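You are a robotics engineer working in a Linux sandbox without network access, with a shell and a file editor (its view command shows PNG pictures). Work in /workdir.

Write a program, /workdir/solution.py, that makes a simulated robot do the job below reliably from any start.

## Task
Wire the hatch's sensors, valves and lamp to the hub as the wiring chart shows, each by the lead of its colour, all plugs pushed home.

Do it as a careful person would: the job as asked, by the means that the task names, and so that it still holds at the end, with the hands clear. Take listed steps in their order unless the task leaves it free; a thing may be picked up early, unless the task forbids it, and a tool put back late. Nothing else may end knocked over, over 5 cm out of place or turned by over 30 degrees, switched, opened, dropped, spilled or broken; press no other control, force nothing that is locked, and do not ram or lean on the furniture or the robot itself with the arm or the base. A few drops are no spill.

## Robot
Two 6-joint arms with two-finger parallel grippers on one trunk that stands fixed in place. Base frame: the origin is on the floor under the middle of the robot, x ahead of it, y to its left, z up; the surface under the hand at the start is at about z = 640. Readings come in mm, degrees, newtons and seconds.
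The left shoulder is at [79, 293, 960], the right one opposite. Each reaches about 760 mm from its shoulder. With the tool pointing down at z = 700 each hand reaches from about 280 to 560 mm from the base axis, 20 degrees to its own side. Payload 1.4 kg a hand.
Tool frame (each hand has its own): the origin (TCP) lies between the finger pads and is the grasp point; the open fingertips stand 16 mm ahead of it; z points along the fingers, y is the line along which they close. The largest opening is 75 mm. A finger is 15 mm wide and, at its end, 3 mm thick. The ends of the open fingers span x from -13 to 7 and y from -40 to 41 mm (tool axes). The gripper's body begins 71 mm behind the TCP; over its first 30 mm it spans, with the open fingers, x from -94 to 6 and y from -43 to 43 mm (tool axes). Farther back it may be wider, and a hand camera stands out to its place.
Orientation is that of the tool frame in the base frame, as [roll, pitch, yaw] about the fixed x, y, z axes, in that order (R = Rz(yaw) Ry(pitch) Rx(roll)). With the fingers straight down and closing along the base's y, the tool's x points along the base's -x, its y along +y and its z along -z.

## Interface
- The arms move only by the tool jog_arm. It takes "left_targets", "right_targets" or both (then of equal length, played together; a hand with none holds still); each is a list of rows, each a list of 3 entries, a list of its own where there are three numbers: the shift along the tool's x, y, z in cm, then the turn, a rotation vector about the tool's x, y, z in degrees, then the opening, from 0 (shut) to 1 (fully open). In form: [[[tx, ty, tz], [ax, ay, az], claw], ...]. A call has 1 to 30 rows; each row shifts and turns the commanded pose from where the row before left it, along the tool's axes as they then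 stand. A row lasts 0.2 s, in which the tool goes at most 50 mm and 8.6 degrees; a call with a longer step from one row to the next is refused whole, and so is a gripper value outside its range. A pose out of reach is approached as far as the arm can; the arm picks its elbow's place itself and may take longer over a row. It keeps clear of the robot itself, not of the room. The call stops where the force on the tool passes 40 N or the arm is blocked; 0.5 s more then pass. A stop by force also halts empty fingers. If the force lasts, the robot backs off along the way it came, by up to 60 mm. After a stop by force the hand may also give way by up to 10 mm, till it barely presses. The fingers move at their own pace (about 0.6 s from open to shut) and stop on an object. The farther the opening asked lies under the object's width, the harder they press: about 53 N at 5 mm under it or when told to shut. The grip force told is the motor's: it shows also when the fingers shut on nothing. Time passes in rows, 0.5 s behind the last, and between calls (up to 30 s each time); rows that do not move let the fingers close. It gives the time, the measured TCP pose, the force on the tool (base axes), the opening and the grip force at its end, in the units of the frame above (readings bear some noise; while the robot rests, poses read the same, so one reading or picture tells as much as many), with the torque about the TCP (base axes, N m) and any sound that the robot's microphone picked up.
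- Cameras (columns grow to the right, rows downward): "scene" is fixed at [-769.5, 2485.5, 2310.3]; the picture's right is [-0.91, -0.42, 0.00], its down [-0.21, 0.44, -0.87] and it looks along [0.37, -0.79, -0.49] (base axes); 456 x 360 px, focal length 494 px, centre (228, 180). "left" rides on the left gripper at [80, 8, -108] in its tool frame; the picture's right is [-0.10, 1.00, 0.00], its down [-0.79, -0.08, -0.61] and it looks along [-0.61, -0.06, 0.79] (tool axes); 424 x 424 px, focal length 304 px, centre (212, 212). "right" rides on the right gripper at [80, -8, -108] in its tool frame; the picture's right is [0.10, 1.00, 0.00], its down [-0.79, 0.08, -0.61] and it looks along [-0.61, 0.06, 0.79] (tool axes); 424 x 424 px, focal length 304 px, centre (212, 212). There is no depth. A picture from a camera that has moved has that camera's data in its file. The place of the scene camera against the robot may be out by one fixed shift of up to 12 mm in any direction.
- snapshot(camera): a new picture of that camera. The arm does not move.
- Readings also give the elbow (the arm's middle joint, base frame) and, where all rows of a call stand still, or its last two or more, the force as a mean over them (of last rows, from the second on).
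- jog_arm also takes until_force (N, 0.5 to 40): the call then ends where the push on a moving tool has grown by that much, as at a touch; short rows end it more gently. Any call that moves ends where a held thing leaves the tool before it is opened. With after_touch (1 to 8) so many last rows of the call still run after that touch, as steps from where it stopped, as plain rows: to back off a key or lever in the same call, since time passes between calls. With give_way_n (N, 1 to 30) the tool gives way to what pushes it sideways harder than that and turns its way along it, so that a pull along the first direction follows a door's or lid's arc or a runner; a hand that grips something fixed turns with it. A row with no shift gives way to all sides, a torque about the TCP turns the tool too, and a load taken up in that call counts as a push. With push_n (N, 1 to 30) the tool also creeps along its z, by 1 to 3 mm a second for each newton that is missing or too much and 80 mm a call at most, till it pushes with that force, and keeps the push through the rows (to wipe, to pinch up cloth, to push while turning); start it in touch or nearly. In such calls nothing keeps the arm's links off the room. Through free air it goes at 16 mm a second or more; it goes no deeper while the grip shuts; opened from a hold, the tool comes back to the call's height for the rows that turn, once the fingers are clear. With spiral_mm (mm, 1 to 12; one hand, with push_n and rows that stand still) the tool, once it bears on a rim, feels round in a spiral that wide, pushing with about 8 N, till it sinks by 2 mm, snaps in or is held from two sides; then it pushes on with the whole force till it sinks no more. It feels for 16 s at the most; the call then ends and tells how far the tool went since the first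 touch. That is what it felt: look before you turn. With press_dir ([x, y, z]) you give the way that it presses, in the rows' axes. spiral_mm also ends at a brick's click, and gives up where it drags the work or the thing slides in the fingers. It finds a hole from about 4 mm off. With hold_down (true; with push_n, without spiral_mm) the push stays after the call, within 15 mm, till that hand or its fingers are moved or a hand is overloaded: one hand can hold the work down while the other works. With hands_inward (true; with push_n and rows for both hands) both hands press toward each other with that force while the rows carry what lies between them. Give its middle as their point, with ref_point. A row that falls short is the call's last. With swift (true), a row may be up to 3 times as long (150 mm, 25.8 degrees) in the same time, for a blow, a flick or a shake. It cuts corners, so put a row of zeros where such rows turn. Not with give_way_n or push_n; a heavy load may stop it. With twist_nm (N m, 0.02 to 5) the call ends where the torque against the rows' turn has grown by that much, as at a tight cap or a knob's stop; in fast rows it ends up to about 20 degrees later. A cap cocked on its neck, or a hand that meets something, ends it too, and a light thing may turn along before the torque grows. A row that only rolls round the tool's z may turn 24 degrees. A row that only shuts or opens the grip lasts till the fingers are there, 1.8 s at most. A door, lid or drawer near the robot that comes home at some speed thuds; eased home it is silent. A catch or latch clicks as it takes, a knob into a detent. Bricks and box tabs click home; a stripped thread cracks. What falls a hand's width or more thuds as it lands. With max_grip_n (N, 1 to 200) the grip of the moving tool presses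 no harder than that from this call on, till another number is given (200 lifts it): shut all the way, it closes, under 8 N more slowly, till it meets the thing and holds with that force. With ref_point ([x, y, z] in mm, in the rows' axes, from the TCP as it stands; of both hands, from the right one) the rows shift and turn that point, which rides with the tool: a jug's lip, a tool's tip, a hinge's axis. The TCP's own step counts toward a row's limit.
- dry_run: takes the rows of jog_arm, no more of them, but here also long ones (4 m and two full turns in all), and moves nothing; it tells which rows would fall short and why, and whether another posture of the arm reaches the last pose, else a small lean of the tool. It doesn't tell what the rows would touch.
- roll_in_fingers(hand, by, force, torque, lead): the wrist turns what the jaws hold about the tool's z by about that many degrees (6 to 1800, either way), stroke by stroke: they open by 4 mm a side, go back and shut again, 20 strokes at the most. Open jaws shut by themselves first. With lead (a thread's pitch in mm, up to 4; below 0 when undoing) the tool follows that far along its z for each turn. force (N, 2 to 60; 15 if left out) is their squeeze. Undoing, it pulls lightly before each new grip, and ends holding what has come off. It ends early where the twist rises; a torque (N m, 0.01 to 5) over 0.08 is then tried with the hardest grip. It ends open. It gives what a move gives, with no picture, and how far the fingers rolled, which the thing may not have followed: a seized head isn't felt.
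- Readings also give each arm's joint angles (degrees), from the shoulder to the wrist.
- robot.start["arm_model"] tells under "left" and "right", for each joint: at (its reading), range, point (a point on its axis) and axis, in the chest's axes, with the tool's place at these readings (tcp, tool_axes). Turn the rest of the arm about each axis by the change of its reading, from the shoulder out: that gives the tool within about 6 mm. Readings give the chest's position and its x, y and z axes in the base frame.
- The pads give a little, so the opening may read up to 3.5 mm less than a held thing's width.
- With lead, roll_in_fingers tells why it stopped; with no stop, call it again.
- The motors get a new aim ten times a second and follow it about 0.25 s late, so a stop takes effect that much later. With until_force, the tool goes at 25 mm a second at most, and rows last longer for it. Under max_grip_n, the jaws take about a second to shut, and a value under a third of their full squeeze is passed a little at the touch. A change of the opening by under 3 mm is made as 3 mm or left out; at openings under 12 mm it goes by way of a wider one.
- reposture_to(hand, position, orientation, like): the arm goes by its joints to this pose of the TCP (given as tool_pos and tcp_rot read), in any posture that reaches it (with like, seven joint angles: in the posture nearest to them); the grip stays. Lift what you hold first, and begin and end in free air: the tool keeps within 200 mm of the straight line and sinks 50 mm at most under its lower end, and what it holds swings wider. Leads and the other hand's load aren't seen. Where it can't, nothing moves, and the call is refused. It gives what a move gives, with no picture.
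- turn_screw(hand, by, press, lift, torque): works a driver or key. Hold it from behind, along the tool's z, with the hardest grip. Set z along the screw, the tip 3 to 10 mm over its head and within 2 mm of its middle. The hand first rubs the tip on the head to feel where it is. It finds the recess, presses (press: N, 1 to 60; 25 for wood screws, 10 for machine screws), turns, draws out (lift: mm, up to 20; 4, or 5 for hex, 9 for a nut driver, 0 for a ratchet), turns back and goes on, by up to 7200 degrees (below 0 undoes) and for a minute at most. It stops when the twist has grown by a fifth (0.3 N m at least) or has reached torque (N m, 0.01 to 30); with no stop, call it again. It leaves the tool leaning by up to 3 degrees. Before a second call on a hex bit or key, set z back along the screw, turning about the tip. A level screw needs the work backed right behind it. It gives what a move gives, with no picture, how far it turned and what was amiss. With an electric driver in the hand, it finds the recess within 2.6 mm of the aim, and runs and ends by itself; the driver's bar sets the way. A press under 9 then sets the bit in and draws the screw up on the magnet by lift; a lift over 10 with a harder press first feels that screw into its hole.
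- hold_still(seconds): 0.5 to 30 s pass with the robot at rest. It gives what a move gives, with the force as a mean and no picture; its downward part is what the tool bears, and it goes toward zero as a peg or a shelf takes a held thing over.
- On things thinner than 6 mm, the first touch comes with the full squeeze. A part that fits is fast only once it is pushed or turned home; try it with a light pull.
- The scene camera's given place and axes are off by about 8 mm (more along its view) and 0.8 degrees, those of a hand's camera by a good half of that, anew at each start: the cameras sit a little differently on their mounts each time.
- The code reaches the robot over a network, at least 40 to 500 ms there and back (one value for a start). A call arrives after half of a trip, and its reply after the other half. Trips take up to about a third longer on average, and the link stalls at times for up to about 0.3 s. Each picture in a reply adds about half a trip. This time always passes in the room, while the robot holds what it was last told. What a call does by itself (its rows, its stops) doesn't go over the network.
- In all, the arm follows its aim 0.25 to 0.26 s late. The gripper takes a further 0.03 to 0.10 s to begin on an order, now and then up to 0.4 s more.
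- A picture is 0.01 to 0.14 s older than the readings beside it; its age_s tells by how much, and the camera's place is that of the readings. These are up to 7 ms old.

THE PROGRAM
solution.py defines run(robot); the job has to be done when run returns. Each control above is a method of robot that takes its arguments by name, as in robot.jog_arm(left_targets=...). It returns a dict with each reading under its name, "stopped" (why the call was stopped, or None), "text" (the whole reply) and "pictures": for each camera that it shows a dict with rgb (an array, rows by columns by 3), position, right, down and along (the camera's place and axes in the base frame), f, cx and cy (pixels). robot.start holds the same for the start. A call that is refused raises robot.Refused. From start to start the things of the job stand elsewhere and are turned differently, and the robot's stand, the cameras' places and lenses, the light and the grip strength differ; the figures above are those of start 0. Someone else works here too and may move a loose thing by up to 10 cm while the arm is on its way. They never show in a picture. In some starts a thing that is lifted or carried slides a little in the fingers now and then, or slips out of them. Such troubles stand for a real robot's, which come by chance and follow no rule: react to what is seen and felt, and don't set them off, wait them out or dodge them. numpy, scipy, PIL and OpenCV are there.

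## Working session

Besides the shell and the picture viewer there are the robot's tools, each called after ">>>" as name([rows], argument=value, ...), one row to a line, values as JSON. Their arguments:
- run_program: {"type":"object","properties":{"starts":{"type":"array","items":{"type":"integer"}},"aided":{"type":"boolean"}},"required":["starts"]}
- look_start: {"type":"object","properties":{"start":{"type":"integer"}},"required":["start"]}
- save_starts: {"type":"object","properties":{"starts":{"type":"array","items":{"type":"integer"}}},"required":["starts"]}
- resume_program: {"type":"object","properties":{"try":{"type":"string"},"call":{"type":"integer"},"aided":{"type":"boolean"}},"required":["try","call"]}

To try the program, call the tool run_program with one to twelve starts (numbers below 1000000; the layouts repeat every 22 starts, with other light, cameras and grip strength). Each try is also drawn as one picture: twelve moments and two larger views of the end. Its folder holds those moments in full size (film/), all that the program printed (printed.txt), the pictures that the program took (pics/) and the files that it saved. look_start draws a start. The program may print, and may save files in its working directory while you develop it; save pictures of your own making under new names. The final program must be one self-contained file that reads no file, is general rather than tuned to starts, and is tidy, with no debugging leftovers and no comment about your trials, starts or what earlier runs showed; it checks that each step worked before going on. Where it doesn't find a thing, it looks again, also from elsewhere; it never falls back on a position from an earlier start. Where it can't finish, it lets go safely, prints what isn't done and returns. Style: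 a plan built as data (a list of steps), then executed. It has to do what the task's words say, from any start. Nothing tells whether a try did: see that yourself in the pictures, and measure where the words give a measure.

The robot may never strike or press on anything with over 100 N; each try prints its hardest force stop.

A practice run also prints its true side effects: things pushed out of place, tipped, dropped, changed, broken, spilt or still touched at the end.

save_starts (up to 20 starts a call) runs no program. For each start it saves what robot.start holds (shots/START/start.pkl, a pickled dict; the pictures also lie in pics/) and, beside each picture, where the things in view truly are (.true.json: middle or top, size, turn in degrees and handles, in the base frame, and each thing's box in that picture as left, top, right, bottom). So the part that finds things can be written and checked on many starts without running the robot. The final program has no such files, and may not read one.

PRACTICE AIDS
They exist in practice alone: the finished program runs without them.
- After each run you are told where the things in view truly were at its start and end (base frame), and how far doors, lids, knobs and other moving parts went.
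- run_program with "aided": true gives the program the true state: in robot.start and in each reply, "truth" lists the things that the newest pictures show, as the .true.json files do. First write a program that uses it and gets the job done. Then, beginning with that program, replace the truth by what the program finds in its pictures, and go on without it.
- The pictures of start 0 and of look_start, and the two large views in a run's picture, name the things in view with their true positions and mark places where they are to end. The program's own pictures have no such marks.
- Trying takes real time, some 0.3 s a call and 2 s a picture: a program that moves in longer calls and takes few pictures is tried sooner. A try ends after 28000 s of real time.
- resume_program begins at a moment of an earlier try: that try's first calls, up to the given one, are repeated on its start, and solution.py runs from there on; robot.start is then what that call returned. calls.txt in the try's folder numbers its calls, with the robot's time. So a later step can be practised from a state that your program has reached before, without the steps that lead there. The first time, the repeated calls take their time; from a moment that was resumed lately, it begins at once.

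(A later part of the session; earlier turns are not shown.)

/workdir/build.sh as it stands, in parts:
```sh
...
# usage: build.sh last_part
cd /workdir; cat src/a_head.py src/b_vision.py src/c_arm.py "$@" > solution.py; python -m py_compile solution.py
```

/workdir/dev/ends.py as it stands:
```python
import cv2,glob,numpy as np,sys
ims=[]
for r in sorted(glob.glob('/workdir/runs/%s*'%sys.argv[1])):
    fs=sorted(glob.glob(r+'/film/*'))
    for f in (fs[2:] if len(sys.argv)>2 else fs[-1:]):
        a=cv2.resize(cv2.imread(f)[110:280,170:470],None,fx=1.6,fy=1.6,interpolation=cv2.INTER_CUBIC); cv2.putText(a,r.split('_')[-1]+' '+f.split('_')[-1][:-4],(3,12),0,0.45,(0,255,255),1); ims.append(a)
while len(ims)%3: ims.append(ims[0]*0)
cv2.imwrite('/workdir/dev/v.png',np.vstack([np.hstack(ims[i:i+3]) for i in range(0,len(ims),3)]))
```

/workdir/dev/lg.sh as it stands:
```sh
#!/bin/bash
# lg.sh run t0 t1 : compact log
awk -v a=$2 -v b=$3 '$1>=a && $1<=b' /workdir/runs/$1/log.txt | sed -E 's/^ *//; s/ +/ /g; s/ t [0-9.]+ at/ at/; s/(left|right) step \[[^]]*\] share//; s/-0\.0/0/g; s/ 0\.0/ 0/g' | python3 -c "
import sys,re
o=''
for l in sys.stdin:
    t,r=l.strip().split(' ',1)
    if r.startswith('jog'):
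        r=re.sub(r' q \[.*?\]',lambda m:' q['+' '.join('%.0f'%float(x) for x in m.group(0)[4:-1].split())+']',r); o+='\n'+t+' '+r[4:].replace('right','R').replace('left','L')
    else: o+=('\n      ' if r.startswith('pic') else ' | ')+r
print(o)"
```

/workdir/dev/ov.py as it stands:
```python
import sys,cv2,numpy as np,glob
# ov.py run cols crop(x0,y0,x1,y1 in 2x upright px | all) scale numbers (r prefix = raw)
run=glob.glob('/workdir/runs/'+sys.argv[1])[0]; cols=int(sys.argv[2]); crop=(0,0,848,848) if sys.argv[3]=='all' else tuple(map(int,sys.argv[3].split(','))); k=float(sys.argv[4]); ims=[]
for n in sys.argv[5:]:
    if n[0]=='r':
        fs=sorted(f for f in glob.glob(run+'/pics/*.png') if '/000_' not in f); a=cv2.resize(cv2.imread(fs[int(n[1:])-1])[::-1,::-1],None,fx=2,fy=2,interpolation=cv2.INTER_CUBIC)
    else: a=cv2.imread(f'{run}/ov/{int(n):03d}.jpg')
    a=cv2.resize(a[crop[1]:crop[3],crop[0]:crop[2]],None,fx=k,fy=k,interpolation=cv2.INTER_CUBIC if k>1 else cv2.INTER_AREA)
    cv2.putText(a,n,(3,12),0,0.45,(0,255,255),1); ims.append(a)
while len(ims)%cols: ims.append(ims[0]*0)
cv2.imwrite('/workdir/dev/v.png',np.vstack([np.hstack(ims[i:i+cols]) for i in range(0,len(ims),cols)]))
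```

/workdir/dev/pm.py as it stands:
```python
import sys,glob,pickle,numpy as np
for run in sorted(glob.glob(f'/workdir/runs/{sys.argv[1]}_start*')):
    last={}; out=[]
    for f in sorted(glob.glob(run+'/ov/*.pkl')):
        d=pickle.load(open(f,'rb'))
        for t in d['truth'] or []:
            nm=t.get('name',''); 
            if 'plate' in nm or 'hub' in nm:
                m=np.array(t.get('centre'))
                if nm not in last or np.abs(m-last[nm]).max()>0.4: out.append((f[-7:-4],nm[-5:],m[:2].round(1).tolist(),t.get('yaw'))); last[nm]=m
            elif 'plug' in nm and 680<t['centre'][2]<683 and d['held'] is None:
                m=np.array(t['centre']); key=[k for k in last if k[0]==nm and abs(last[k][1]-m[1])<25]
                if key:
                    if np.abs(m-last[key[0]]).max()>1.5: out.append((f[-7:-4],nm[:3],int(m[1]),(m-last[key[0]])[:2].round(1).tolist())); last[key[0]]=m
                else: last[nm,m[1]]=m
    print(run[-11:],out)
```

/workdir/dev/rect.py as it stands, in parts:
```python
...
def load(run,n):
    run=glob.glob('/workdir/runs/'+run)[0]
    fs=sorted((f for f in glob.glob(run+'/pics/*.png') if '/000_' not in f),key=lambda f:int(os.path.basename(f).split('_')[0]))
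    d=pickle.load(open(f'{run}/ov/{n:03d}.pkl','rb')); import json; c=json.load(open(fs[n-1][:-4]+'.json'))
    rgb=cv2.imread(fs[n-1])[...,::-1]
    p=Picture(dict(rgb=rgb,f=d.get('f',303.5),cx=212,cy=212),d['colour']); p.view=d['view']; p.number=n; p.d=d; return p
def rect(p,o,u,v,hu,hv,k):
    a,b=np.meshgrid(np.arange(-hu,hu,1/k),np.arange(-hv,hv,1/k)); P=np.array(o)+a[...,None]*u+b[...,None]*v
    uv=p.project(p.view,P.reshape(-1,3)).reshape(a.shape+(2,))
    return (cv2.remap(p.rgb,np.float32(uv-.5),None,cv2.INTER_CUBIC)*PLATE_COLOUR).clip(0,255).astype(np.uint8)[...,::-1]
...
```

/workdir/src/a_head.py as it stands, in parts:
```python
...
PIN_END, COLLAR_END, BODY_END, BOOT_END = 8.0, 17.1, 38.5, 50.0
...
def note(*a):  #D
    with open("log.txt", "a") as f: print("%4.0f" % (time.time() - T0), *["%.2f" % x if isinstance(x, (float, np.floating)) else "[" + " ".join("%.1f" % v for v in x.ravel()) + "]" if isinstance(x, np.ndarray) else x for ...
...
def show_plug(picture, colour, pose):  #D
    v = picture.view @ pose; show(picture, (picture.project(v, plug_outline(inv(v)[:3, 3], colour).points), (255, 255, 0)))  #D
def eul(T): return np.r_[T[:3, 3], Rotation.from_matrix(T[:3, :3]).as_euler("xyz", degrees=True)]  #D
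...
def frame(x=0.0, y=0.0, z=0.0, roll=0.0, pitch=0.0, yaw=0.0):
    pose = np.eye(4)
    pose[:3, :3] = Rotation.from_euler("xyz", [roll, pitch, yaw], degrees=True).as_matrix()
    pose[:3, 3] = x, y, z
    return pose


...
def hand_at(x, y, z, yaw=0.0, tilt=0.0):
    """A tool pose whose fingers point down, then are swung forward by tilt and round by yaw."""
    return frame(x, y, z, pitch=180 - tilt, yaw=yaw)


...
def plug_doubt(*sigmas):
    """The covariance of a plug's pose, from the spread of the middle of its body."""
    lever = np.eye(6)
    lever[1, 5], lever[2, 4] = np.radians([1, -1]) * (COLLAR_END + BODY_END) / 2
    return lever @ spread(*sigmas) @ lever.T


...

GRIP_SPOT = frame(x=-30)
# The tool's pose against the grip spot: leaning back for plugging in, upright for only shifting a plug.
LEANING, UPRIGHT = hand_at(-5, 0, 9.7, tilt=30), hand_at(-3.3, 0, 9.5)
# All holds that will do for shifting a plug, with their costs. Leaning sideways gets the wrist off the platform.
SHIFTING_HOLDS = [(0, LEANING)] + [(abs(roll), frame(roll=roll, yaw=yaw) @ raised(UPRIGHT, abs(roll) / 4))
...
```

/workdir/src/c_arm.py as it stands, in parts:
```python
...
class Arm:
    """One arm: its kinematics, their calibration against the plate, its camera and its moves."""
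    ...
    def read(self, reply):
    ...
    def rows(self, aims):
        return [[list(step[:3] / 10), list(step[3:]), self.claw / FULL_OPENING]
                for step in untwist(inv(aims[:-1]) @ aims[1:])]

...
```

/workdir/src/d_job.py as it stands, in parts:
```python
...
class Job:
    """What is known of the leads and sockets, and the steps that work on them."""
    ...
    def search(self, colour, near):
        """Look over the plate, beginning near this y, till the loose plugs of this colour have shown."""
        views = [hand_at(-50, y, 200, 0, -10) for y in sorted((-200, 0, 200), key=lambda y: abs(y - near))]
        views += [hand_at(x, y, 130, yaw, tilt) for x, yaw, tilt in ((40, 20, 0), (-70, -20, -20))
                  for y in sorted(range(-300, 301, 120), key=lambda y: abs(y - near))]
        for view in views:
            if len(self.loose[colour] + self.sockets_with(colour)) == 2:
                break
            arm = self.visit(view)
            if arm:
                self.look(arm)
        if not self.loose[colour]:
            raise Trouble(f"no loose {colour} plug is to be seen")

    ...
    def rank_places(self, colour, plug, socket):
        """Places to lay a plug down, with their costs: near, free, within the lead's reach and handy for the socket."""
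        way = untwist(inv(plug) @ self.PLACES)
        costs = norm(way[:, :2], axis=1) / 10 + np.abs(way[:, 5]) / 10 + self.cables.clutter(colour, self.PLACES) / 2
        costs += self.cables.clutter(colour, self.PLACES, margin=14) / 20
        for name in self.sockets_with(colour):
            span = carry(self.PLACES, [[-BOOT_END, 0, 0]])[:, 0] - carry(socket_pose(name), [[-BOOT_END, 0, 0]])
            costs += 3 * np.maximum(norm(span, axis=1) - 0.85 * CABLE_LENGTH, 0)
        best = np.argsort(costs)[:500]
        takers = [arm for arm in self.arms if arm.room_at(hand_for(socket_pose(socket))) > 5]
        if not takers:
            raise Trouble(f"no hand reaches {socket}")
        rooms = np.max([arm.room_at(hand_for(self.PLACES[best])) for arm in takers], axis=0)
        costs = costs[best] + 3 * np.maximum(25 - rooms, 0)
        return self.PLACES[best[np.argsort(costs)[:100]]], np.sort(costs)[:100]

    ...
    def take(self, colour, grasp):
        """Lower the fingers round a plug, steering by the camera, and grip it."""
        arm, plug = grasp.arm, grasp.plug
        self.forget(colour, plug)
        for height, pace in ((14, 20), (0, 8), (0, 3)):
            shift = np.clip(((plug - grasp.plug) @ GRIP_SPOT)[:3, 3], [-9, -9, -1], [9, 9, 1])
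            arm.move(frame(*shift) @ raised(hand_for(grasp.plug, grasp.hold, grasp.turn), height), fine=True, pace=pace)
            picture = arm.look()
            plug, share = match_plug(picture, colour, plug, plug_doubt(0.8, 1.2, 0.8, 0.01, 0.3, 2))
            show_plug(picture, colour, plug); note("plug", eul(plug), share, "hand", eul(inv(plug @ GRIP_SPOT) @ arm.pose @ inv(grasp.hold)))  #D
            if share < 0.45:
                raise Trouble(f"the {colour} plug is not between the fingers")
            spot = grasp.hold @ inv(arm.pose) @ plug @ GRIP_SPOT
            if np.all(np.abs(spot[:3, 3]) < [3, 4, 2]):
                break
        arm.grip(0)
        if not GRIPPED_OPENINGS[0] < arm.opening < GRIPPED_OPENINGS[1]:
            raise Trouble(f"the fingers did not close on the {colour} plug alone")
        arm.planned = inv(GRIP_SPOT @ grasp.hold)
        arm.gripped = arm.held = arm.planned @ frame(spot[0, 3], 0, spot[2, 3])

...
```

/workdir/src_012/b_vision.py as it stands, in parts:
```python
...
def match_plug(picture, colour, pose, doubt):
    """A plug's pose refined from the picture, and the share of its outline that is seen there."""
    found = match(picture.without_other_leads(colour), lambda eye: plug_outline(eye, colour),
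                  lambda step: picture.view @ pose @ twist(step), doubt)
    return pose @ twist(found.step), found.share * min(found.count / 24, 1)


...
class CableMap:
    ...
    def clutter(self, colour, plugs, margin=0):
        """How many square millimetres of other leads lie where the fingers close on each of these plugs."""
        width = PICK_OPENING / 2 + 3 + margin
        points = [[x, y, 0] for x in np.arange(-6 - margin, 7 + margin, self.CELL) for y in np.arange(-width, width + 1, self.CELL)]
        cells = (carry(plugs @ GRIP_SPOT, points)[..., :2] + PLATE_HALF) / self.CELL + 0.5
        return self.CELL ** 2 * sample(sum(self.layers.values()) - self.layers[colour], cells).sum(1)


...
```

>>> run_program(starts=[39,61,58,57,38,36], aided=true)

```text
start 39: the program ran to its end; ended at 794 s after 519 calls; force stops 0; side effects: none; picture: runs/014_start39/film.png
truly, at the start (base frame, mm): yellow lead middle [313.0, 51.0, 650.0]; yellow plug middle [315.0, 298.0, 654.0], turned 180.0 degrees; yellow plug middle [309.0, -195.0, 654.0], turned -178.0 degrees; green lead middle [205.0, 123.0, 650.0]; orange lead middle [385.0, 50.0, 650.0]; orange plug middle [387.0, 297.0, 654.0], turned 180.0 degrees; orange plug middle [381.0, -196.0, 654.0], turned -178.0 degrees; blue lead middle [278.0, 122.0, 650.0]; blue plug middle [280.0, 368.0, 654.0], turned -177.0 degrees; blue plug middle [274.0, -125.0, 654.0], turned -179.0 degrees; purple lead middle [349.0, 121.0, 650.0]; purple plug middle [352.0, 367.0, 654.0], turned 180.0 degrees; purple plug middle [346.0, -126.0, 654.0], turned -178.0 degrees; red lead middle [241.0, 52.0, 650.0]; red plug middle [243.0, 299.0, 654.0], turned -1.0 degrees; red plug middle [237.0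, -195.0, 654.0], turned 180.0 degrees
truly, at the end (base frame, mm): yellow lead middle [332.0, 228.0, 661.0]; yellow plug middle [440.0, 135.0, 682.0], turned -89.0 degrees; green lead middle [321.0, 188.0, 665.0]; green plug middle [442.0, 304.0, 681.0], turned -87.0 degrees; green plug middle [439.0, 67.0, 681.0], turned -94.0 degrees; orange lead middle [317.0, 183.0, 662.0]; orange plug middle [440.0, 169.0, 682.0], turned -93.0 degrees; blue lead middle [309.0, -38.0, 663.0]; blue plug middle [438.0, 0.0, 682.0], turned -88.0 degrees; blue plug middle [437.0, -71.0, 682.0], turned 96.0 degrees; purple lead middle [326.0, 7.0, 660.0]; purple plug middle [439.0, 102.0, 682.0], turned -89.0 degrees; purple plug middle [436.0, -135.0, 682.0], turned -111.0 degrees; red lead middle [318.0, -83.0, 661.0]; red plug middle [439.0, 34.0, 682.0], turned -89.0 degrees; red plug middle [435.0, -200.0, 681.0], turned 94.0 degrees
All leads are plugged in as the chart shows.

start 61: the program ran to its end; ended at 669 s after 500 calls; force stops 0; side effects: none; picture: runs/014_start61/film.png
truly, at the start (base frame, mm): yellow lead middle [313.0, 51.0, 650.0]; yellow plug middle [315.0, 298.0, 654.0], turned 180.0 degrees; yellow plug middle [309.0, -195.0, 654.0], turned -178.0 degrees; green lead middle [205.0, 123.0, 650.0]; orange lead middle [385.0, 50.0, 650.0]; orange plug middle [387.0, 297.0, 654.0], turned 180.0 degrees; orange plug middle [381.0, -196.0, 654.0], turned -178.0 degrees; blue lead middle [278.0, 122.0, 650.0]; blue plug middle [280.0, 368.0, 654.0], turned -177.0 degrees; blue plug middle [274.0, -125.0, 654.0], turned -179.0 degrees; purple lead middle [349.0, 121.0, 650.0]; purple plug middle [352.0, 367.0, 654.0],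 turned 180.0 degrees; purple plug middle [346.0, -126.0, 654.0], turned -178.0 degrees; red lead middle [241.0, 52.0, 650.0]; red plug middle [243.0, 299.0, 654.0], turned -1.0 degrees; red plug middle [237.0, -195.0, 654.0], turned 180.0 degrees
truly, at the end (base frame, mm): yellow lead middle [332.0, 228.0, 661.0]; yellow plug middle [443.0, 369.0, 682.0], turned -58.0 degrees; yellow plug middle [440.0, 135.0, 682.0], turned -90.0 degrees; green lead middle [321.0, 189.0, 664.0]; green plug middle [442.0, 305.0, 681.0], turned 73.0 degrees; green plug middle [439.0, 67.0, 682.0], turned 92.0 degrees; orange lead middle [320.0, 176.0, 663.0]; orange plug middle [441.0, 240.0, 682.0], turned 76.0 degrees; orange plug middle [440.0, 169.0, 682.0], turned -92.0 degrees; blue lead middle [309.0, -37.0, 663.0]; blue plug middle [438.0, 0.0, 682.0], turned -89.0 degrees; blue plug middle [437.0, -71.0, 682.0], turned 103.0 degrees; purple lead middle [326.0, 7.0, 660.0]; purple plug middle [439.0, 102.0, 682.0], turned -89.0 degrees; purple plug middle [436.0, -135.0, 682.0], turned -119.0 degrees; red lead middle [318.0, -83.0, 662.0]
All leads are plugged in as the chart shows.

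start 58: the program ran to its end; ended at 602 s after 451 calls; force stops 0; side effects: none; picture: runs/014_start58/film.png
truly, at the start (base frame, mm): yellow lead middle [332.0, -173.0, 650.0]; yellow plug middle [350.0, 73.0, 654.0], turned 176.0 degrees; yellow plug middle [313.0, -419.0, 654.0], turned 178.0 degrees; green lead middle [229.0, -95.0, 650.0]; green plug middle [247.0, 151.0, 654.0], turned 177.0 degrees; orange lead middle [403.0, -178.0, 650.0]; orange plug middle [421.0, 68.0, 654.0], turned 176.0 degrees; orange plug middle [384.0, -424.0, 654.0], turned 178.0 degrees; blue lead middle [301.0, -100.0, 650.0]; blue plug middle [319.0, 146.0, 654.0], turned 179.0 degrees; blue plug middle [282.0, -346.0, 654.0], turned 178.0 degrees; purple lead middle [373.0, -106.0, 650.0]; purple plug middle [391.0, 140.0, 654.0], turned 176.0 degrees; purple plug middle [354.0, -352.0, 654.0], turned 178.0 degrees; red lead middle [260.0, -167.0, 650.0]; red plug middle [278.0, 79.0, 654.0], turned -5.0 degrees
truly, at the end (base frame, mm): yellow lead middle [360.0, 3.0, 661.0]; yellow plug middle [482.0, 137.0, 682.0], turned -92.0 degrees; yellow plug middle [464.0, -97.0, 682.0], turned -94.0 degrees; green lead middle [348.0, -35.0, 665.0]; green plug middle [477.0, 72.0, 681.0], turned -52.0 degrees; green plug middle [459.0, -164.0, 682.0], turned -95.0 degrees; orange lead middle [347.0, -48.0, 664.0]; orange plug middle [472.0, 7.0, 682.0], turned -81.0 degrees; orange plug middle [466.0, -63.0, 682.0], turned -95.0 degrees; blue lead middle [322.0, -263.0, 663.0]; blue plug middle [454.0, -232.0, 682.0], turned -94.0 degrees; blue plug middle [449.0, -302.0, 682.0], turned -151.0 degrees; purple lead middle [343.0, -217.0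, 660.0]; purple plug middle [461.0, -130.0, 682.0], turned -93.0 degrees; purple plug middle [444.0, -367.0, 682.0], turned -108.0 degrees; red lead middle [329.0, -306.0, 662.0]
All leads are plugged in as the chart shows.

start 57: the program ran to its end; ended at 790 s after 456 calls; force stops 0; side effects: none; picture: runs/014_start57/film.png
truly, at the start (base frame, mm): yellow lead middle [319.0, -14.0, 650.0]; yellow plug middle [325.0, 233.0, 654.0], turned 179.0 degrees; yellow plug middle [312.0, -261.0, 654.0], turned -179.0 degrees; green lead middle [213.0, 59.0, 650.0]; green plug middle [219.0, 305.0, 654.0], turned 179.0 degrees; orange lead middle [391.0, -16.0, 650.0]; orange plug middle [397.0, 231.0, 654.0], turned 179.0 degrees; orange plug middle [384.0, -263.0, 654.0], turned -179.0 degrees; blue lead middle [285.0, 57.0, 650.0]; blue plug middle [291.0, 304.0, 654.0], turned -178.0 degrees; blue plug middle [278.0, -190.0, 654.0], turned -179.0 degrees; purple lead middle [357.0, 55.0, 650.0]; purple plug middle [363.0, 302.0, 654.0], turned 179.0 degrees; purple plug middle [350.0, -192.0, 654.0], turned -179.0 degrees; red lead middle [247.0, -12.0, 650.0]; red plug middle [253.0, 234.0, 654.0], turned -2.0 degrees
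truly, at the end (base frame, mm): yellow lead middle [345.0, 159.0, 661.0]; yellow plug middle [454.0, 302.0, 682.0], turned 87.0 degrees; yellow plug middle [448.0, 68.0, 682.0], turned 89.0 degrees; green lead middle [330.0, 124.0, 665.0]; green plug middle [452.0, 237.0, 681.0], turned -14.0 degrees; green plug middle [446.0, 0.0, 683.0], turned -86.0 degrees; orange lead middle [327.0, 115.0, 662.0]; orange plug middle [451.0, 173.0, 682.0], turned 75.0 degrees; orange plug middle [449.0, 102.0, 682.0], turned -93.0 degrees; blue lead middle [315.0, -103.0, 663.0]; blue plug middle [444.0, -67.0, 682.0], turned -89.0 degrees; blue plug middle [442.0, -138.0, 682.0], turned -110.0 degrees; purple lead middle [330.0, -64.0, 660.0]; purple plug middle [447.0, 35.0, 682.0], turned -90.0 degrees; purple plug middle [441.0, -202.0, 682.0], turned -103.0 degrees; red lead middle [323.0, -147.0, 662.0]
All leads are plugged in as the chart shows.

start 38: the program ran to its end; ended at 656 s after 437 calls; force stops 0; side effects: none; picture: runs/014_start38/film.png
truly, at the start (base frame, mm): yellow lead middle [330.0, -94.0, 650.0]; yellow plug middle [347.0, 152.0, 654.0], turned 176.0 degrees; yellow plug middle [312.0, -341.0, 654.0], turned 179.0 degrees; green lead middle [227.0, -17.0, 650.0]; green plug middle [245.0, 229.0, 654.0], turned 177.0 degrees; orange lead middle [402.0, -100.0, 650.0]; orange plug middle [419.0, 146.0, 654.0], turned 176.0 degrees; orange plug middle [383.0, -346.0, 654.0], turned 179.0 degrees; blue lead middle [299.0, -22.0, 650.0]; blue plug middle [316.0, 224.0, 654.0], turned 180.0 degrees; blue plug middle [281.0, -268.0, 654.0], turned 178.0 degrees; purple lead middle [371.0, -27.0, 650.0]; purple plug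 middle [388.0, 219.0, 654.0], turned 176.0 degrees; purple plug middle [353.0, -273.0, 654.0], turned 179.0 degrees; red lead middle [258.0, -89.0, 650.0]; red plug middle [275.0, 157.0, 654.0], turned -5.0 degrees
truly, at the end (base frame, mm): yellow lead middle [359.0, 82.0, 661.0]; yellow plug middle [479.0, 215.0, 682.0], turned -84.0 degrees; yellow plug middle [462.0, -18.0, 682.0], turned -93.0 degrees; green lead middle [346.0, 43.0, 665.0]; green plug middle [474.0, 151.0, 681.0], turned -87.0 degrees; orange lead middle [344.0, 34.0, 663.0]; orange plug middle [470.0, 86.0, 682.0], turned 70.0 degrees; orange plug middle [465.0, 16.0, 682.0], turned -95.0 degrees; blue lead middle [322.0, -175.0, 663.0]; blue plug middle [452.0, -153.0, 682.0], turned -93.0 degrees; blue plug middle [447.0, -224.0, 681.0], turned -98.0 degrees; purple lead middle [342.0, -136.0, 661.0]; purple plug middle [443.0, -288.0, 682.0], turned -97.0 degrees; red lead middle [328.0, -228.0, 662.0]; red plug middle [455.0, -120.0, 682.0], turned 84.0 degrees; red plug middle [438.0, -353.0, 682.0], turned 87.0 degrees
All leads are plugged in as the chart shows.

start 36: the program ran to its end; ended at 750 s after 417 calls; force stops 0; side effects: none; picture: runs/014_start36/film.png
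truly, at the start (base frame, mm): yellow lead middle [332.0, -173.0, 650.0]; yellow plug middle [350.0, 73.0, 654.0], turned 176.0 degrees; yellow plug middle [313.0, -419.0, 654.0], turned 178.0 degrees; green lead middle [229.0, -95.0, 650.0]; green plug middle [247.0, 151.0, 654.0], turned 177.0 degrees; orange lead middle [403.0, -178.0, 650.0]; orange plug middle [421.0, 68.0, 654.0], turned 176.0 degrees; orange plug middle [384.0, -424.0, 654.0], turned 178.0 degrees; blue lead middle [301.0, -100.0, 650.0]; blue plug middle [319.0, 146.0, 654.0], turned 179.0 degrees; blue plug middle [282.0, -346.0, 654.0], turned 178.0 degrees; purple lead middle [373.0, -106.0, 650.0]; purple plug middle [391.0, 140.0, 654.0], turned 176.0 degrees; purple plug middle [354.0, -352.0, 654.0], turned 178.0 degrees; red lead middle [260.0, -167.0, 650.0]; red plug middle [278.0, 79.0, 654.0], turned -5.0 degrees
truly, at the end (base frame, mm): yellow lead middle [360.0, 4.0, 661.0]; yellow plug middle [482.0, 137.0, 682.0], turned -89.0 degrees; yellow plug middle [464.0, -97.0, 682.0], turned -94.0 degrees; green lead middle [348.0, -35.0, 665.0]; green plug middle [477.0, 72.0, 682.0], turned -83.0 degrees; green plug middle [459.0, -164.0, 682.0], turned -98.0 degrees; orange lead middle [347.0, -48.0, 663.0]; orange plug middle [472.0, 7.0, 682.0], turned -37.0 degrees; orange plug middle [467.0, -63.0, 682.0], turned -95.0 degrees; blue lead middle [322.0, -263.0, 663.0]; blue plug middle [454.0, -232.0, 682.0], turned -93.0 degrees; blue plug middle [449.0, -302.0, 682.0], turned 91.0 degrees; purple lead middle [344.0, -215.0, 660.0]; purple plug middle [461.0, -130.0, 682.0], turned -93.0 degrees; purple plug middle [444.0, -367.0, 682.0], turned -108.0 degrees; red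 lead middle [329.0, -305.0, 662.0]
All leads are plugged in as the chart shows.
```

```bash
cd /workdir && cat > dev/odd.sh <<'EOF'
#!/bin/bash
# only the unusual events
/workdir/dev/ev.sh "$@" | sed -E 's/( S-?[0-9.]+){12}$//; s/ E\([^)]*\)(( [0-9-]+\/-?[0-9]+){1,3}\* S-?[0-9.]+)$//' | grep -E "==|<|E\(|RELAY|dry" | cut -c1-300
EOF
chmod +x dev/odd.sh; dev/odd.sh 014_start{39,61,58,57,38,36}; python3 dev/pm.py 014; python3 dev/ends.py 014
```

```text
== 014_start39
 <CHART 13 136542-15364> <CHART 14 136542-15364> <CHART 15 136542215364>
155 orange P1 left (35,-306,6|-89) t0 <shift [4.9 -0.1 2.8 0.1 0.6 0.1]>
470 yellow P2 left (-36,-301,6|-87) t0 <plate moved [-0.6 1.3 -0.0]> <seek plate True>
591 blue bolt valve left (-72,-236,6|-90) t0 <SLID [0.9 1.5 -2.7]>
714 blue P6 left (-76,273,6|87) t0 <SLID [-1.3 -0.8 -4.2]>
797 red signal lamp right (-110,-305,6|-91) t30 E(-9.4,-0.5,-0.4)
943 red P5 right (-110,134,6|90) t-5 <clutter [71.1]> <aside [-15.0 -32.0] 76.99>
987 red P5 right (-93,120,6|84) t0 <clutter [48.2]> <aside [0.0 14.0] 27.43>
1020 red P5 right (-106,122,6|86) t-5 <clutter [63.9]> <aside [-15.0 -32.0] 47.88>
1058 red P5 right (-97,102,6|86) t-5 <clutter [40.4]>
1192 green rack sensor left (-50,291,6|72) t0 E(-9.6,-0.5,-1.5)
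1424 green P4 left (-8,-148,6|-69) t0 <SLID [-0.5 2.3 10.2]> <TROUBLE the green plug has shifted in the fingers>
== 014_start61
 <CHART 13 -36542215364> <CHART 14 136542-15364>
616 blue P6 left (-75,274,6|87) t0 <SLID [-0.0 0.2 -3.6]>
708 red signal lamp right (-109,-305,6|-90) t25 <clutter [0.6]>
796 red P5 right (-111,132,6|89) t-5 <shift [1.7 -6.3 1.2 0.7 0.8 -0.1]> <clutter [63.1]> <aside [-15.0 -32.0] 55.58>
839 red P5 right (-90,115,6|82) t0 <clutter [46.9]> <aside [0.0 14.0] 23.83>
863 red P5 right (-98,117,6|83) t0 <clutter [71.3]> <aside [0.0 14.0] 56.01>
887 red P5 right (-116,117,6|87) t-5 <clutter [55.0]> <shift [3.2 2.1 -2.3 -0.1 -0.0 -0.1]> E(-10.1,-0.5,-1.1) <SLID [-3.1 -2.7 -4.0]> E(-8.3,-0.0,1.6) 17/7* S0.5 <plate moved [1.2 0.1 -0.1]> <seek plate True>
1226 green P4 left (-10,-150,6|-72) t0 <SLID [0.0 2.4 8.3]> <TROUBLE the green plug has shifted in the fingers>
== 014_start58
 <CHART 13 -36542215364> <CHART 14 136542215364>
75 orange gate sensor right (36,236,6|90) t0 <shift [6.7 -1.0 2.4 0.1 0.9 -0.0]>
291 purple P3 right (-1,306,6|92) t0 <plate moved [0.4 -0.9 0.0]> <seek plate True>
315 purple P3 right (3,224,6|82) t0 E(-8.6,-0.7,-1.1)
512 yellow P2 right (-60,-162,6|-86) t5 <clutter [122.0]> <aside [0.0 32.0] 21.21>
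914 red P5 right (-109,138,6|91) t0 <clutter [79.3]> <aside [0.0 14.0] 35.31>
939 red P5 right (-126,136,6|98) t0 <clutter [2.9]>
== 014_start57
 <CHART 13 136542215364>
156 orange P1 right (36,-281,6|-80) t0 <shift [0.6 -2.4 3.8 0.4 0.4 -0.5]>
233 purple gate valve right (-1,-236,6|-90) t15 E(-7.1,0.5,-0.6) 15/0 17/1* S0.0 <plate moved [0.1 -1.2 0.0]> <seek plate True>
911 red P5 right (-118,136,6|90) t-5 <clutter [75.7]> <aside [-15.0 -32.0] 26.49>
951 red P5 right (-99,127,6|90) t0 <clutter [1.7]>
1054 green rack sensor left (-144,305,6|90) t0 <clutter [0.6]>
1249 green P4 left (-7,-151,6|-72) t0 <SLID [-1.0 3.0 9.8]> <TROUBLE the green plug has shifted in the fingers>
== 014_start38
 <CHART 13 136542215364>
63 orange gate sensor right (35,236,6|90) t0 <shift [5.2 -4.1 3.1 -0.0 0.7 -0.0]>
214 purple gate valve right (-1,-236,6|-91) t10 E(-7.3,0.3,-0.5) 15/4 16/-2* S1.0 <plate moved [0.1 -1.4 -0.1]> <seek plate True>
865 red P5 right (-111,138,6|91) t0 <clutter [73.9]> <aside [0.0 14.0] 39.05>
890 red P5 right (-127,136,6|97) t0 <clutter [1.3]> E(-10.8,-1.7,-3.3)
1174 green P4 left (12,-150,6|-68) t0 <SLID [-3.7 2.4 10.7]> <TROUBLE the green plug has shifted in the fingers>
== 014_start36
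 <CHART 13 --6542215364> <CHART 14 136542215364>
88 orange gate sensor right (36,235,6|90) t0 <shift [4.8 0.3 2.2 0.1 0.9 0.0]>
244 purple gate valve right (-1,-236,6|-90) t0 E(-8.9,0.5,-0.2)
357 purple P3 right (-0,306,6|90) t0 <plate moved [0.6 -1.3 -0.1]> <seek plate True>
586 yellow P2 right (-60,-162,6|-85) t5 <clutter [113.0]> <aside [0.0 32.0] 20.61>
1044 red P5 right (-110,137,6|91) t0 <clutter [73.0]> <aside [0.0 14.0] 27.12>
014_start36 [('011', 'plate', [371.0, -141.0], -94.0)]
014_start38 []
014_start39 [('005', 'plate', [349.0, 86.0], -91.0), ('058', 'plate', [350.0, 86.0], -91.0)]
014_start57 []
014_start58 []
014_start61 [('011', 'plate', [349.0, 86.0], -91.0), ('057', 'plate', [350.0, 86.0], -91.0)]
```

View /workdir/dev/v.png

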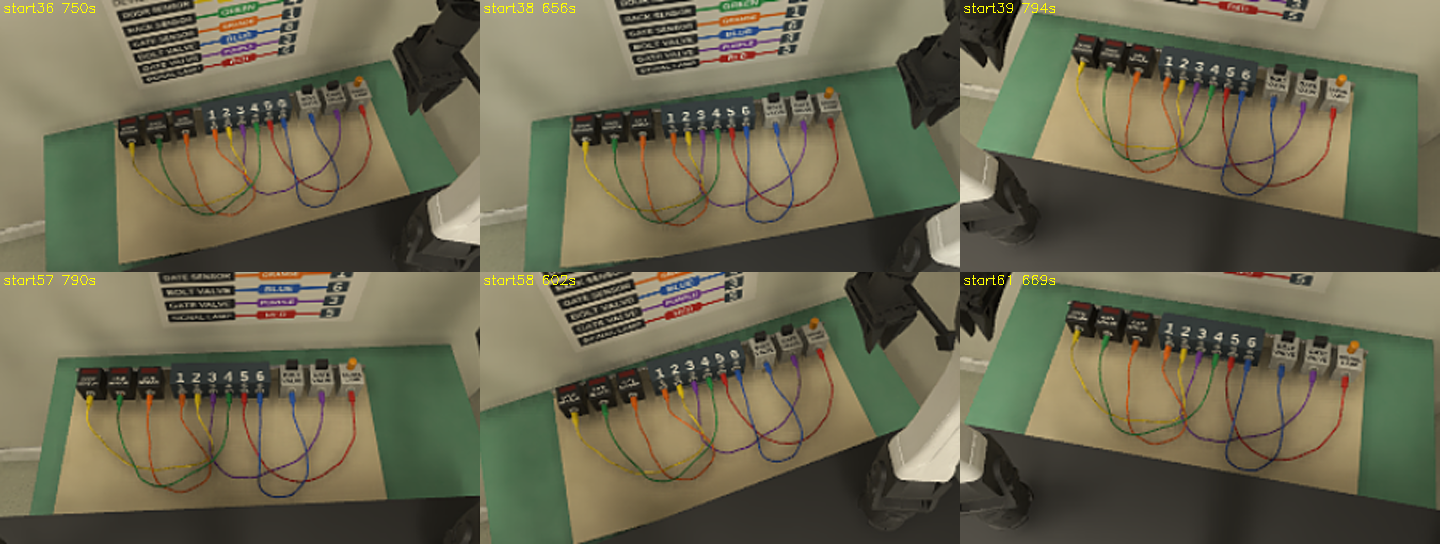

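```bash
cd /workdir && dev/lg.sh 014_start57 1150 1340 | grep -E "pic|NOTE|RELAY|CHOSE" | cut -c1-220; grep -h RELAY runs/014_*/log.txt | cut -c1-150
```

```text
      pic 116  1.00 n 6
      pic 117  1.00 n 58
      pic 118  0.88 n 77
      pic 119  0.99 n 79
      pic 120  1.00 n 91
      pic 121  0.95 n 38
      pic 122  0.89 n 114
      pic 123  0.88 n 112
      pic 124  0.98 n 84
      pic 125  0.88 n 60
      pic 126  1.00 n 24 | RELAY green hub port 4 right [-147.6 -194.0 6.2 0 0 -99.5] turn 5 False [-10.2 -149.0 6.2 0 0 -75.0]
      pic 127  1.00 n 6
      pic 128  00 n 0 | plug [-147.6 -191.5 7.2 0 0 -99.3] 1.00 hand [0.2 -0.1 11.4 0.2 0.1 5.0]
      pic 129  00 n 0 | plug [-147.5 -191.7 7.8 0 0.1 -99.1] 0.97 hand [-1.3 -0.1 0.7 0.1 -0.1 4.8]
      pic 130  0.83 n 5
1248 400 R 18 at [-42.2 -440.2 248.6 0.8 -1.4 3.2] q[-23 11 111 58 90 -23] lag [-3.4 -1.4 3.7 2.9 -4.3 3.6] F [-2.2 1.0 -0.7] w 26.00 0.10 | CHOSE green hub port 4 left [-7.2 -151.4 6.2 0 0 -71.5] turn 0
      pic 131  0.75 n 32
      pic 132  0.76 n 33 | plug [-8.6 -155.2 6.5 0 0 -70.7] 0.57 hand [-1.2 2.4 13.2 0.3 0.3 -0.6]
      pic 133  0.70 n 33 | plug [-8.8 -155.1 6.6 0 0 -71.2] 0.55 hand [-0.1 0.1 -0.4 0 0.1 -0.3]
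      pic 134  0.97 n 93 | held [0.2 -0.3 0.5 0 0.1 0.2] 0.45 wide [-1.6 0.4 -2.7 0 9.7 0.4] 0.80 | SLID [-1.0 3.0 9.8] | TROUBLE the green plug has shifted in the fingers
      pic 135  0.94 n 109 | CHOSE green hub port 4 left [12.2 -24.2 6.2 0 0 -5.8] turn 0
      pic 136  0.91 n 79
      pic 137  0.89 n 70 | plug [11.6 -24.0 6.2 0 0.1 -5.1] 0.95 hand [-3.2 2.7 12.1 0.5 0.1 -0.7]
      pic 138  0.90 n 68 | plug [12.0 -24.1 6.3 0 0.2 -4.9] 0.95 hand [0.3 -1.0 0.6 0.2 -0.2 -0.6]
      pic 139  0.95 n 91 | held [-0.3 0 -0.6 0 0.2 0.4] 0.85 wide [-1.1 0.3 -0.1 0 1.5 0.3] 0.85 | miss [-27.7 -1.0 0.8 1.2 1.4 -1.3]
1111 RELAY green hub port 4 right [-144.9 -235.6 6.2 -0.0 -0.0 -89.9] turn 0 False [7.8 -169.0 6.2 0.0 0.0 -75.0]
1123 RELAY green hub port 4 right [-147.9 -193.5 6.2 0.0 -0.0 -98.3] turn 5 False [7.8 -149.0 6.2 0.0 0.0 -75.0]
1155 RELAY green rack sensor left [-144.8 306.7 6.2 0.0 0.0 90.2] turn 5 False [-46.2 289.0 6.2 0.0 0.0 75.0]
1374 RELAY green hub port 4 right [-147.0 -197.3 6.2 -0.0 0.0 -100.1] turn 0 False [-10.2 -149.0 6.2 0.0 0.0 -75.0]
1147 RELAY green hub port 4 right [-144.8 -235.1 6.2 0.0 -0.0 -90.1] turn -5 False [7.8 -169.0 6.2 0.0 0.0 -75.0]
1207 RELAY green hub port 4 right [-147.6 -194.0 6.2 0.0 0.0 -99.5] turn 5 False [-10.2 -149.0 6.2 0.0 0.0 -75.0]
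1103 RELAY green hub port 4 right [-144.7 -236.3 6.2 -0.0 -0.0 -90.0] turn -5 False [25.8 -169.0 6.2 0.0 0.0 -75.0]
1029 RELAY green rack sensor left [-144.2 306.3 6.2 -0.0 0.0 89.7] turn 5 False [-46.2 289.0 6.2 0.0 0.0 75.0]
1186 RELAY green hub port 4 right [-147.5 -191.2 6.2 -0.0 -0.0 -98.4] turn 0 False [-10.2 -149.0 6.2 0.0 0.0 -75.0]
```

```bash
cd /workdir && python3 dev/ov.py 014_start57 4 all 0.45 115 116 117 127 129 130 131 133
```

```text
(no output)
```

View /workdir/dev/v.png

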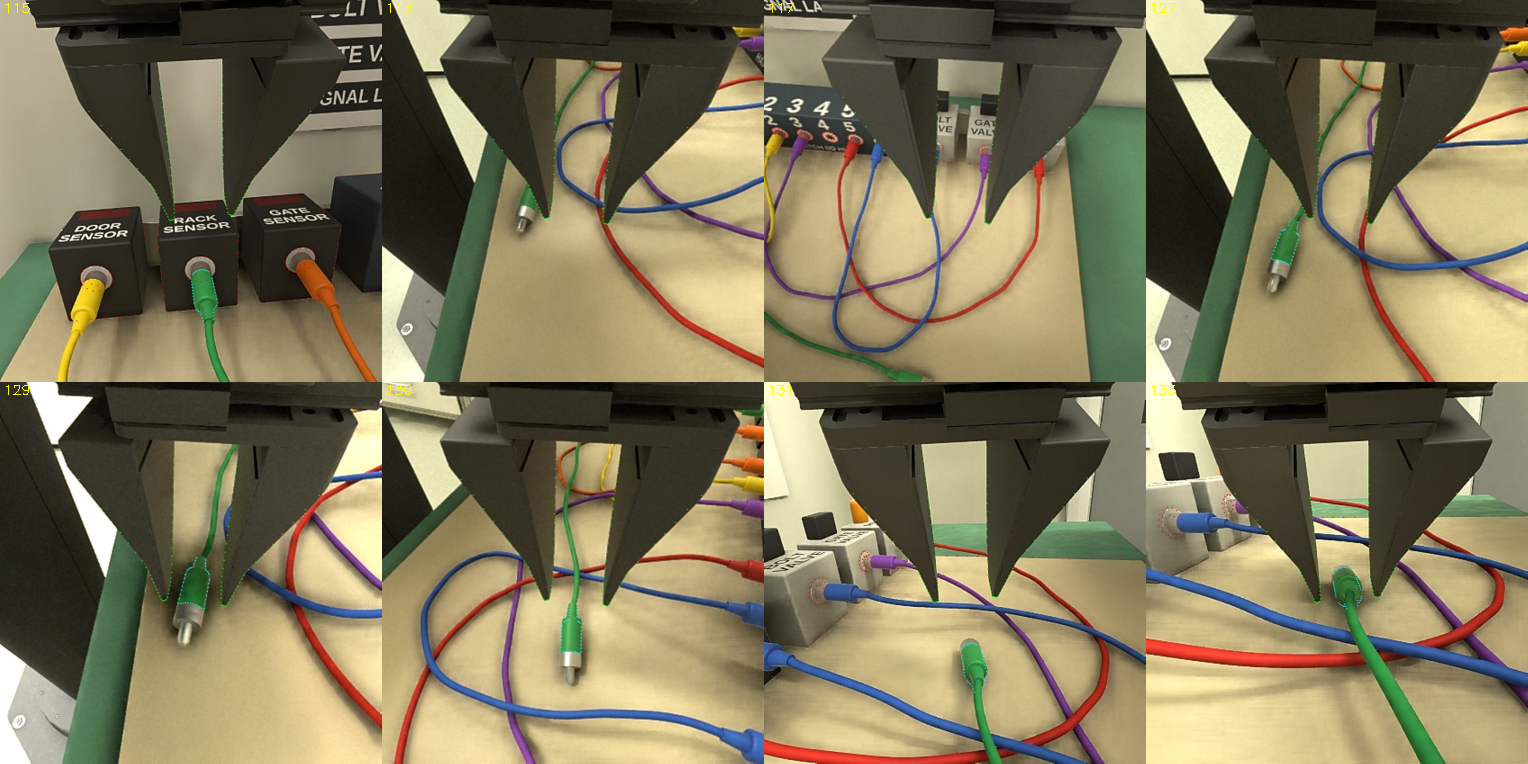

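```bash
cd /workdir && cat dev/rect.py | head -30; for r in 014_start57 014_start39 014_start61 014_start38 012_start35; do echo $r; grep -B1 -E "^ *[0-9]+ plug \[" runs/$r/log.txt | grep -v '^--' | paste - - | awk '{print}' | sed -E 's/.*pic ([0-9]+) .*plug (\[[^]]*\]) ([0-9.]+) .*/\1 \2 \3/' | awk '$NF<0.85'; done
```

```text
import sys,glob
exec(open('/workdir/src/a_head.py').read()+open('/workdir/src/b_vision.py').read())
def load(run,n):
    run=glob.glob('/workdir/runs/'+run)[0]
    fs=sorted((f for f in glob.glob(run+'/pics/*.png') if '/000_' not in f),key=lambda f:int(os.path.basename(f).split('_')[0]))
    d=pickle.load(open(f'{run}/ov/{n:03d}.pkl','rb')); import json; c=json.load(open(fs[n-1][:-4]+'.json'))
    rgb=cv2.imread(fs[n-1])[...,::-1]
    p=Picture(dict(rgb=rgb,f=d.get('f',303.5),cx=212,cy=212),d['colour']); p.view=d['view']; p.number=n; p.d=d; return p
def rect(p,o,u,v,hu,hv,k):
    a,b=np.meshgrid(np.arange(-hu,hu,1/k),np.arange(-hv,hv,1/k)); P=np.array(o)+a[...,None]*u+b[...,None]*v
    uv=p.project(p.view,P.reshape(-1,3)).reshape(a.shape+(2,))
    return (cv2.remap(p.rgb,np.float32(uv-.5),None,cv2.INTER_CUBIC)*PLATE_COLOUR).clip(0,255).astype(np.uint8)[...,::-1]
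def grid(ims,cols,out='/workdir/dev/v.png'):
    ims=list(ims)
    while len(ims)%cols: ims.append(ims[0]*0)
    cv2.imwrite(out,np.vstack([np.hstack(ims[i:i+cols]) for i in range(0,len(ims),cols)]))
014_start57
44 [-1.3 219.7 5.9 -0.0 -0.0 78.8] 0.82
79 [-75.3 273.0 5.6 -0.0 0.0 85.8] 0.72
100 [-99.8 127.0 8.5 -0.0 -0.1 90.4] 0.76
101 [-99.5 126.4 9.3 -0.0 -0.2 90.5] 0.78
102 [-99.3 125.7 9.7 0.0 -0.3 90.2] 0.84
132 [-8.6 -155.2 6.5 0.0 -0.0 -70.7] 0.57
133 [-8.8 -155.1 6.6 0.0 0.0 -71.2] 0.55
014_start39
34 [-1.4 -234.9 5.5 0.0 0.0 -90.9] 0.80
82 [-76.0 273.9 6.1 -0.0 0.0 85.6] 0.75
154 [-8.7 -152.3 6.4 0.0 -0.0 -69.2] 0.57
155 [-9.7 -152.6 6.7 0.0 -0.0 -70.1] 0.57
014_start61
44 [0.4 218.2 5.7 -0.0 0.0 79.4] 0.75
78 [-75.5 273.6 6.2 0.0 0.0 87.2] 0.78
79 [-75.4 273.8 6.1 -0.0 0.0 86.0] 0.75
145 [-147.3 -188.8 6.4 -0.0 -0.0 -97.8] 0.82
148 [-9.7 -153.9 6.7 0.0 -0.0 -71.9] 0.62
149 [-9.5 -153.5 6.2 0.0 0.0 -72.3] 0.60
014_start38
45 [-1.9 219.6 6.9 0.0 -0.0 75.5] 0.83
80 [-73.9 276.6 5.4 -0.0 0.0 85.2] 0.78
127 [12.6 -151.4 6.3 0.0 -0.0 -68.2] 0.62
128 [12.2 -151.5 6.2 -0.0 0.0 -69.1] 0.60
129 [12.2 -151.4 6.5 0.0 0.0 -68.9] 0.55
012_start35
83 [-76.1 272.8 6.1 0.0 -0.0 85.7] 0.78
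141 [-2.7 -134.5 6.4 0.0 0.1 -65.3] 0.68
142 [-3.1 -134.5 6.4 0.0 0.1 -65.1] 0.62
```

```bash
cd /workdir && cat > dev/prop.py <<'EOF'
exec(open('/workdir/dev/rect.py').read())
import re
for run in sys.argv[1:]:
    col=None; n=None; prev=None; rows=[]
    for l in open(f'/workdir/runs/{run}/log.txt'):
        m=re.search(r'(CHOSE|RELAY) (\w+)',l)
        if m: col=m[2]
        m=re.search(r'pic (\d+)',l)
        if m: n=int(m[1])
        m=re.search(r' plug \[(.*?)\] ([\d.]+)',l)
        if m:
            P=frame(*map(float,m[1].split())); p=load(run,n)
            a,s=match_plug(p,col,P,plug_doubt(0.8, 1.2, 0.8, 0.01, 0.3, 2))
            best=max((match_plug(p,col,P@frame(x=-PIN_END)@frame(pitch=t)@frame(x=PIN_END),plug_doubt(2.5, 1.2, 0.8, 0.01, 1.5, 2))+(t,) for t in (8,15)),key=lambda r:r[1])
            rows.append(best[1]-s)
            if best[1]>s+0.08: print(run,n,col,'%.2f %.2f'%(s,best[1]),best[2],eul(inv(a@GRIP_SPOT)@best[0]@GRIP_SPOT))
    print(len(rows))
EOF
python3 dev/prop.py 014_start{57,39,61,38} 012_start35
```

```text
014_start57 132 green 0.60 0.88 8 [-1.8  0.4  2.9  0.0 10.1 -0.3]
014_start57 133 green 0.55 0.88 8 [-1.6  0.3  2.6  0.0  9.7  0.1]
31
014_start39 154 green 0.57 0.88 8 [-1.2  0.2  2.7 -0.0 10.4 -0.1]
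014_start39 155 green 0.57 0.95 15 [-4.3  0.2  4.6  0.3 14.2  1.3]
36
014_start61 78 blue 0.80 0.93 8 [-2.9  0.3  2.7 -0.0  6.9 -0.7]
014_start61 148 green 0.62 0.90 15 [-4.0  0.3  4.7 -0.0 13.8 -0.1]
014_start61 149 green 0.60 0.93 15 [-4.6  0.3  4.3  0.1 13.0  0.6]
37
014_start38 127 green 0.62 0.90 15 [-3.9  0.2  4.9  0.1 14.6  0.4]
014_start38 128 green 0.60 0.90 8 [-0.2 -0.1  2.3  0.2 10.2  1.3]
014_start38 129 green 0.55 0.93 15 [-4.0  0.1  4.5  0.1 13.8  0.5]
32
012_start35 141 green 0.67 0.90 8 [-2.9  0.5  2.9 -0.0  8.1 -0.5]
012_start35 142 green 0.65 0.93 8 [-2.9  0.4  2.8 -0.0  8.6 -0.4]
34
```

```bash
cd /workdir && python3 - <<'EOF'
def sub(path, old, new, n=1):
    s=open(path).read(); assert s.count(old)==n, (path, old, s.count(old)); open(path,'w').write(s.replace(old,new))
A,B,C,D='src/a_head.py','src/b_vision.py','src/c_arm.py','src/d_job.py'
sub(D,'''            show_plug(picture, colour, plug); note("plug"''','''            if height and share < 0.72:
                propped, propped_share = match_plug(picture, colour, plug @ PROPPED, plug_doubt(2.5, 1.2, 0.8, 0.01, 1.5, 2))
                if propped_share > share + 0.2:
                    note("NOTE propped", eul(propped)[4])  #D
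                    plug, share, grasp = propped, propped_share, grasp._replace(plug=propped)
            show_plug(picture, colour, plug); note("plug"''')
sub(A,'''GRIP_SPOT = frame(x=-30)
''','''GRIP_SPOT = frame(x=-30)
# How a plug lies when its cable runs over other leads and holds its tail up.
PROPPED = frame(x=-PIN_END, pitch=9) @ frame(x=PIN_END)
''')
sub(D,'''        views = [hand_at(-50, y, 200, 0, -10) for y in sorted((-200, 0, 200), key=lambda y: abs(y - near))]
        views += [hand_at(x, y, 130, yaw, tilt) for x, yaw, tilt in ((40, 20, 0), (-70, -20, -20))
''','''        views = [hand_at(x, y, z, 0, tilt) for y in sorted((-200, 0, 200), key=lambda y: abs(y - near))
                 for x, z, tilt in ((-50, 200, -10), (-80, 170, -27))]
        views += [hand_at(x, y, 130, yaw, tilt) for x, yaw, tilt in ((40, 20, 0), (-80, -20, -25))
''')
sub(D,'''        costs += self.cables.clutter(colour, self.PLACES, margin=14) / 20
''','''        costs += sum(self.cables.clutter(colour, self.PLACES @ frame(x=-back), margin=14) for back in (0, 40)) / 20
''')
EOF
cat > src/x_trouble.py <<'EOF'


_run = run
def run(robot):
    rng = np.random.default_rng(int(abs(robot.start["left_tool_pos"][2] * 10 + robot.start["right_tool_pos"][0] * 1000)))
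    jog, state = Arm.call, dict(left=3, shifted=0)
    def call(self, control, **k):
        if control == "jog_arm":
            rows = list(k.values())[0]
            if self.held is not None and len(rows) > 9 and state["left"] and rng.random() < 0.22:
                state["left"] -= 1
                n = int(rng.integers(2, len(rows)))
                rows = rows[:n] + [[[0, 0, 0], [0, 0, 0], c] for c in (0.3, 0.3, 0.3, 0, 0, 0)]
                reply = jog(self, control, **{f"{self.side}_targets": rows})
                note("NOTE TEST DROP", n, "of", len(list(k.values())[0]))
                return {**reply, "stopped": "the held thing left the tool"}
        return jog(self, control, **k)
    Arm.call = call
    fetch = Job.fetch
    def fetch2(self, *a):
        if state["shifted"] < 1 and rng.random() < 0.12:
            state["shifted"] += 1
            d = np.array([rng.uniform(-25, 25), rng.uniform(-70, 70), rng.uniform(-4, 4)])
            note("NOTE TEST SHIFT", d)
            for arm in self.arms:
                arm.fix = arm.fix.copy(); arm.fix[arm.PLATE_PLACE] += d / arm.FIX_SPREAD[arm.PLATE_PLACE]
                arm.prior, arm.sightings = (arm.fix, arm.fix_doubt), []
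        return fetch(self, *a)
    Job.fetch = fetch2
    _run(robot)
EOF
./build.sh src/d_job.py src/e_run.py src/x_trouble.py && python3 dev/fake2.py 17 | head -2
```

```text
17 green (-144, 305, 90) left turn 0 hold [  0.0 -30.0   0.0] clr 17 lee 13 None rows 21 0.2s -115/35 -96/62 -84/89 -84/115 -43/115 -2/115 38/115 79/115
17 green (-149, -191, -98) left turn 5 hold [  0.0 -30.0   0.0] clr 15 lee 57 None rows 19 0.2s -120/35 -128/62 -128/89 -127/115 -58/115 10/115 79/115 79/90
```

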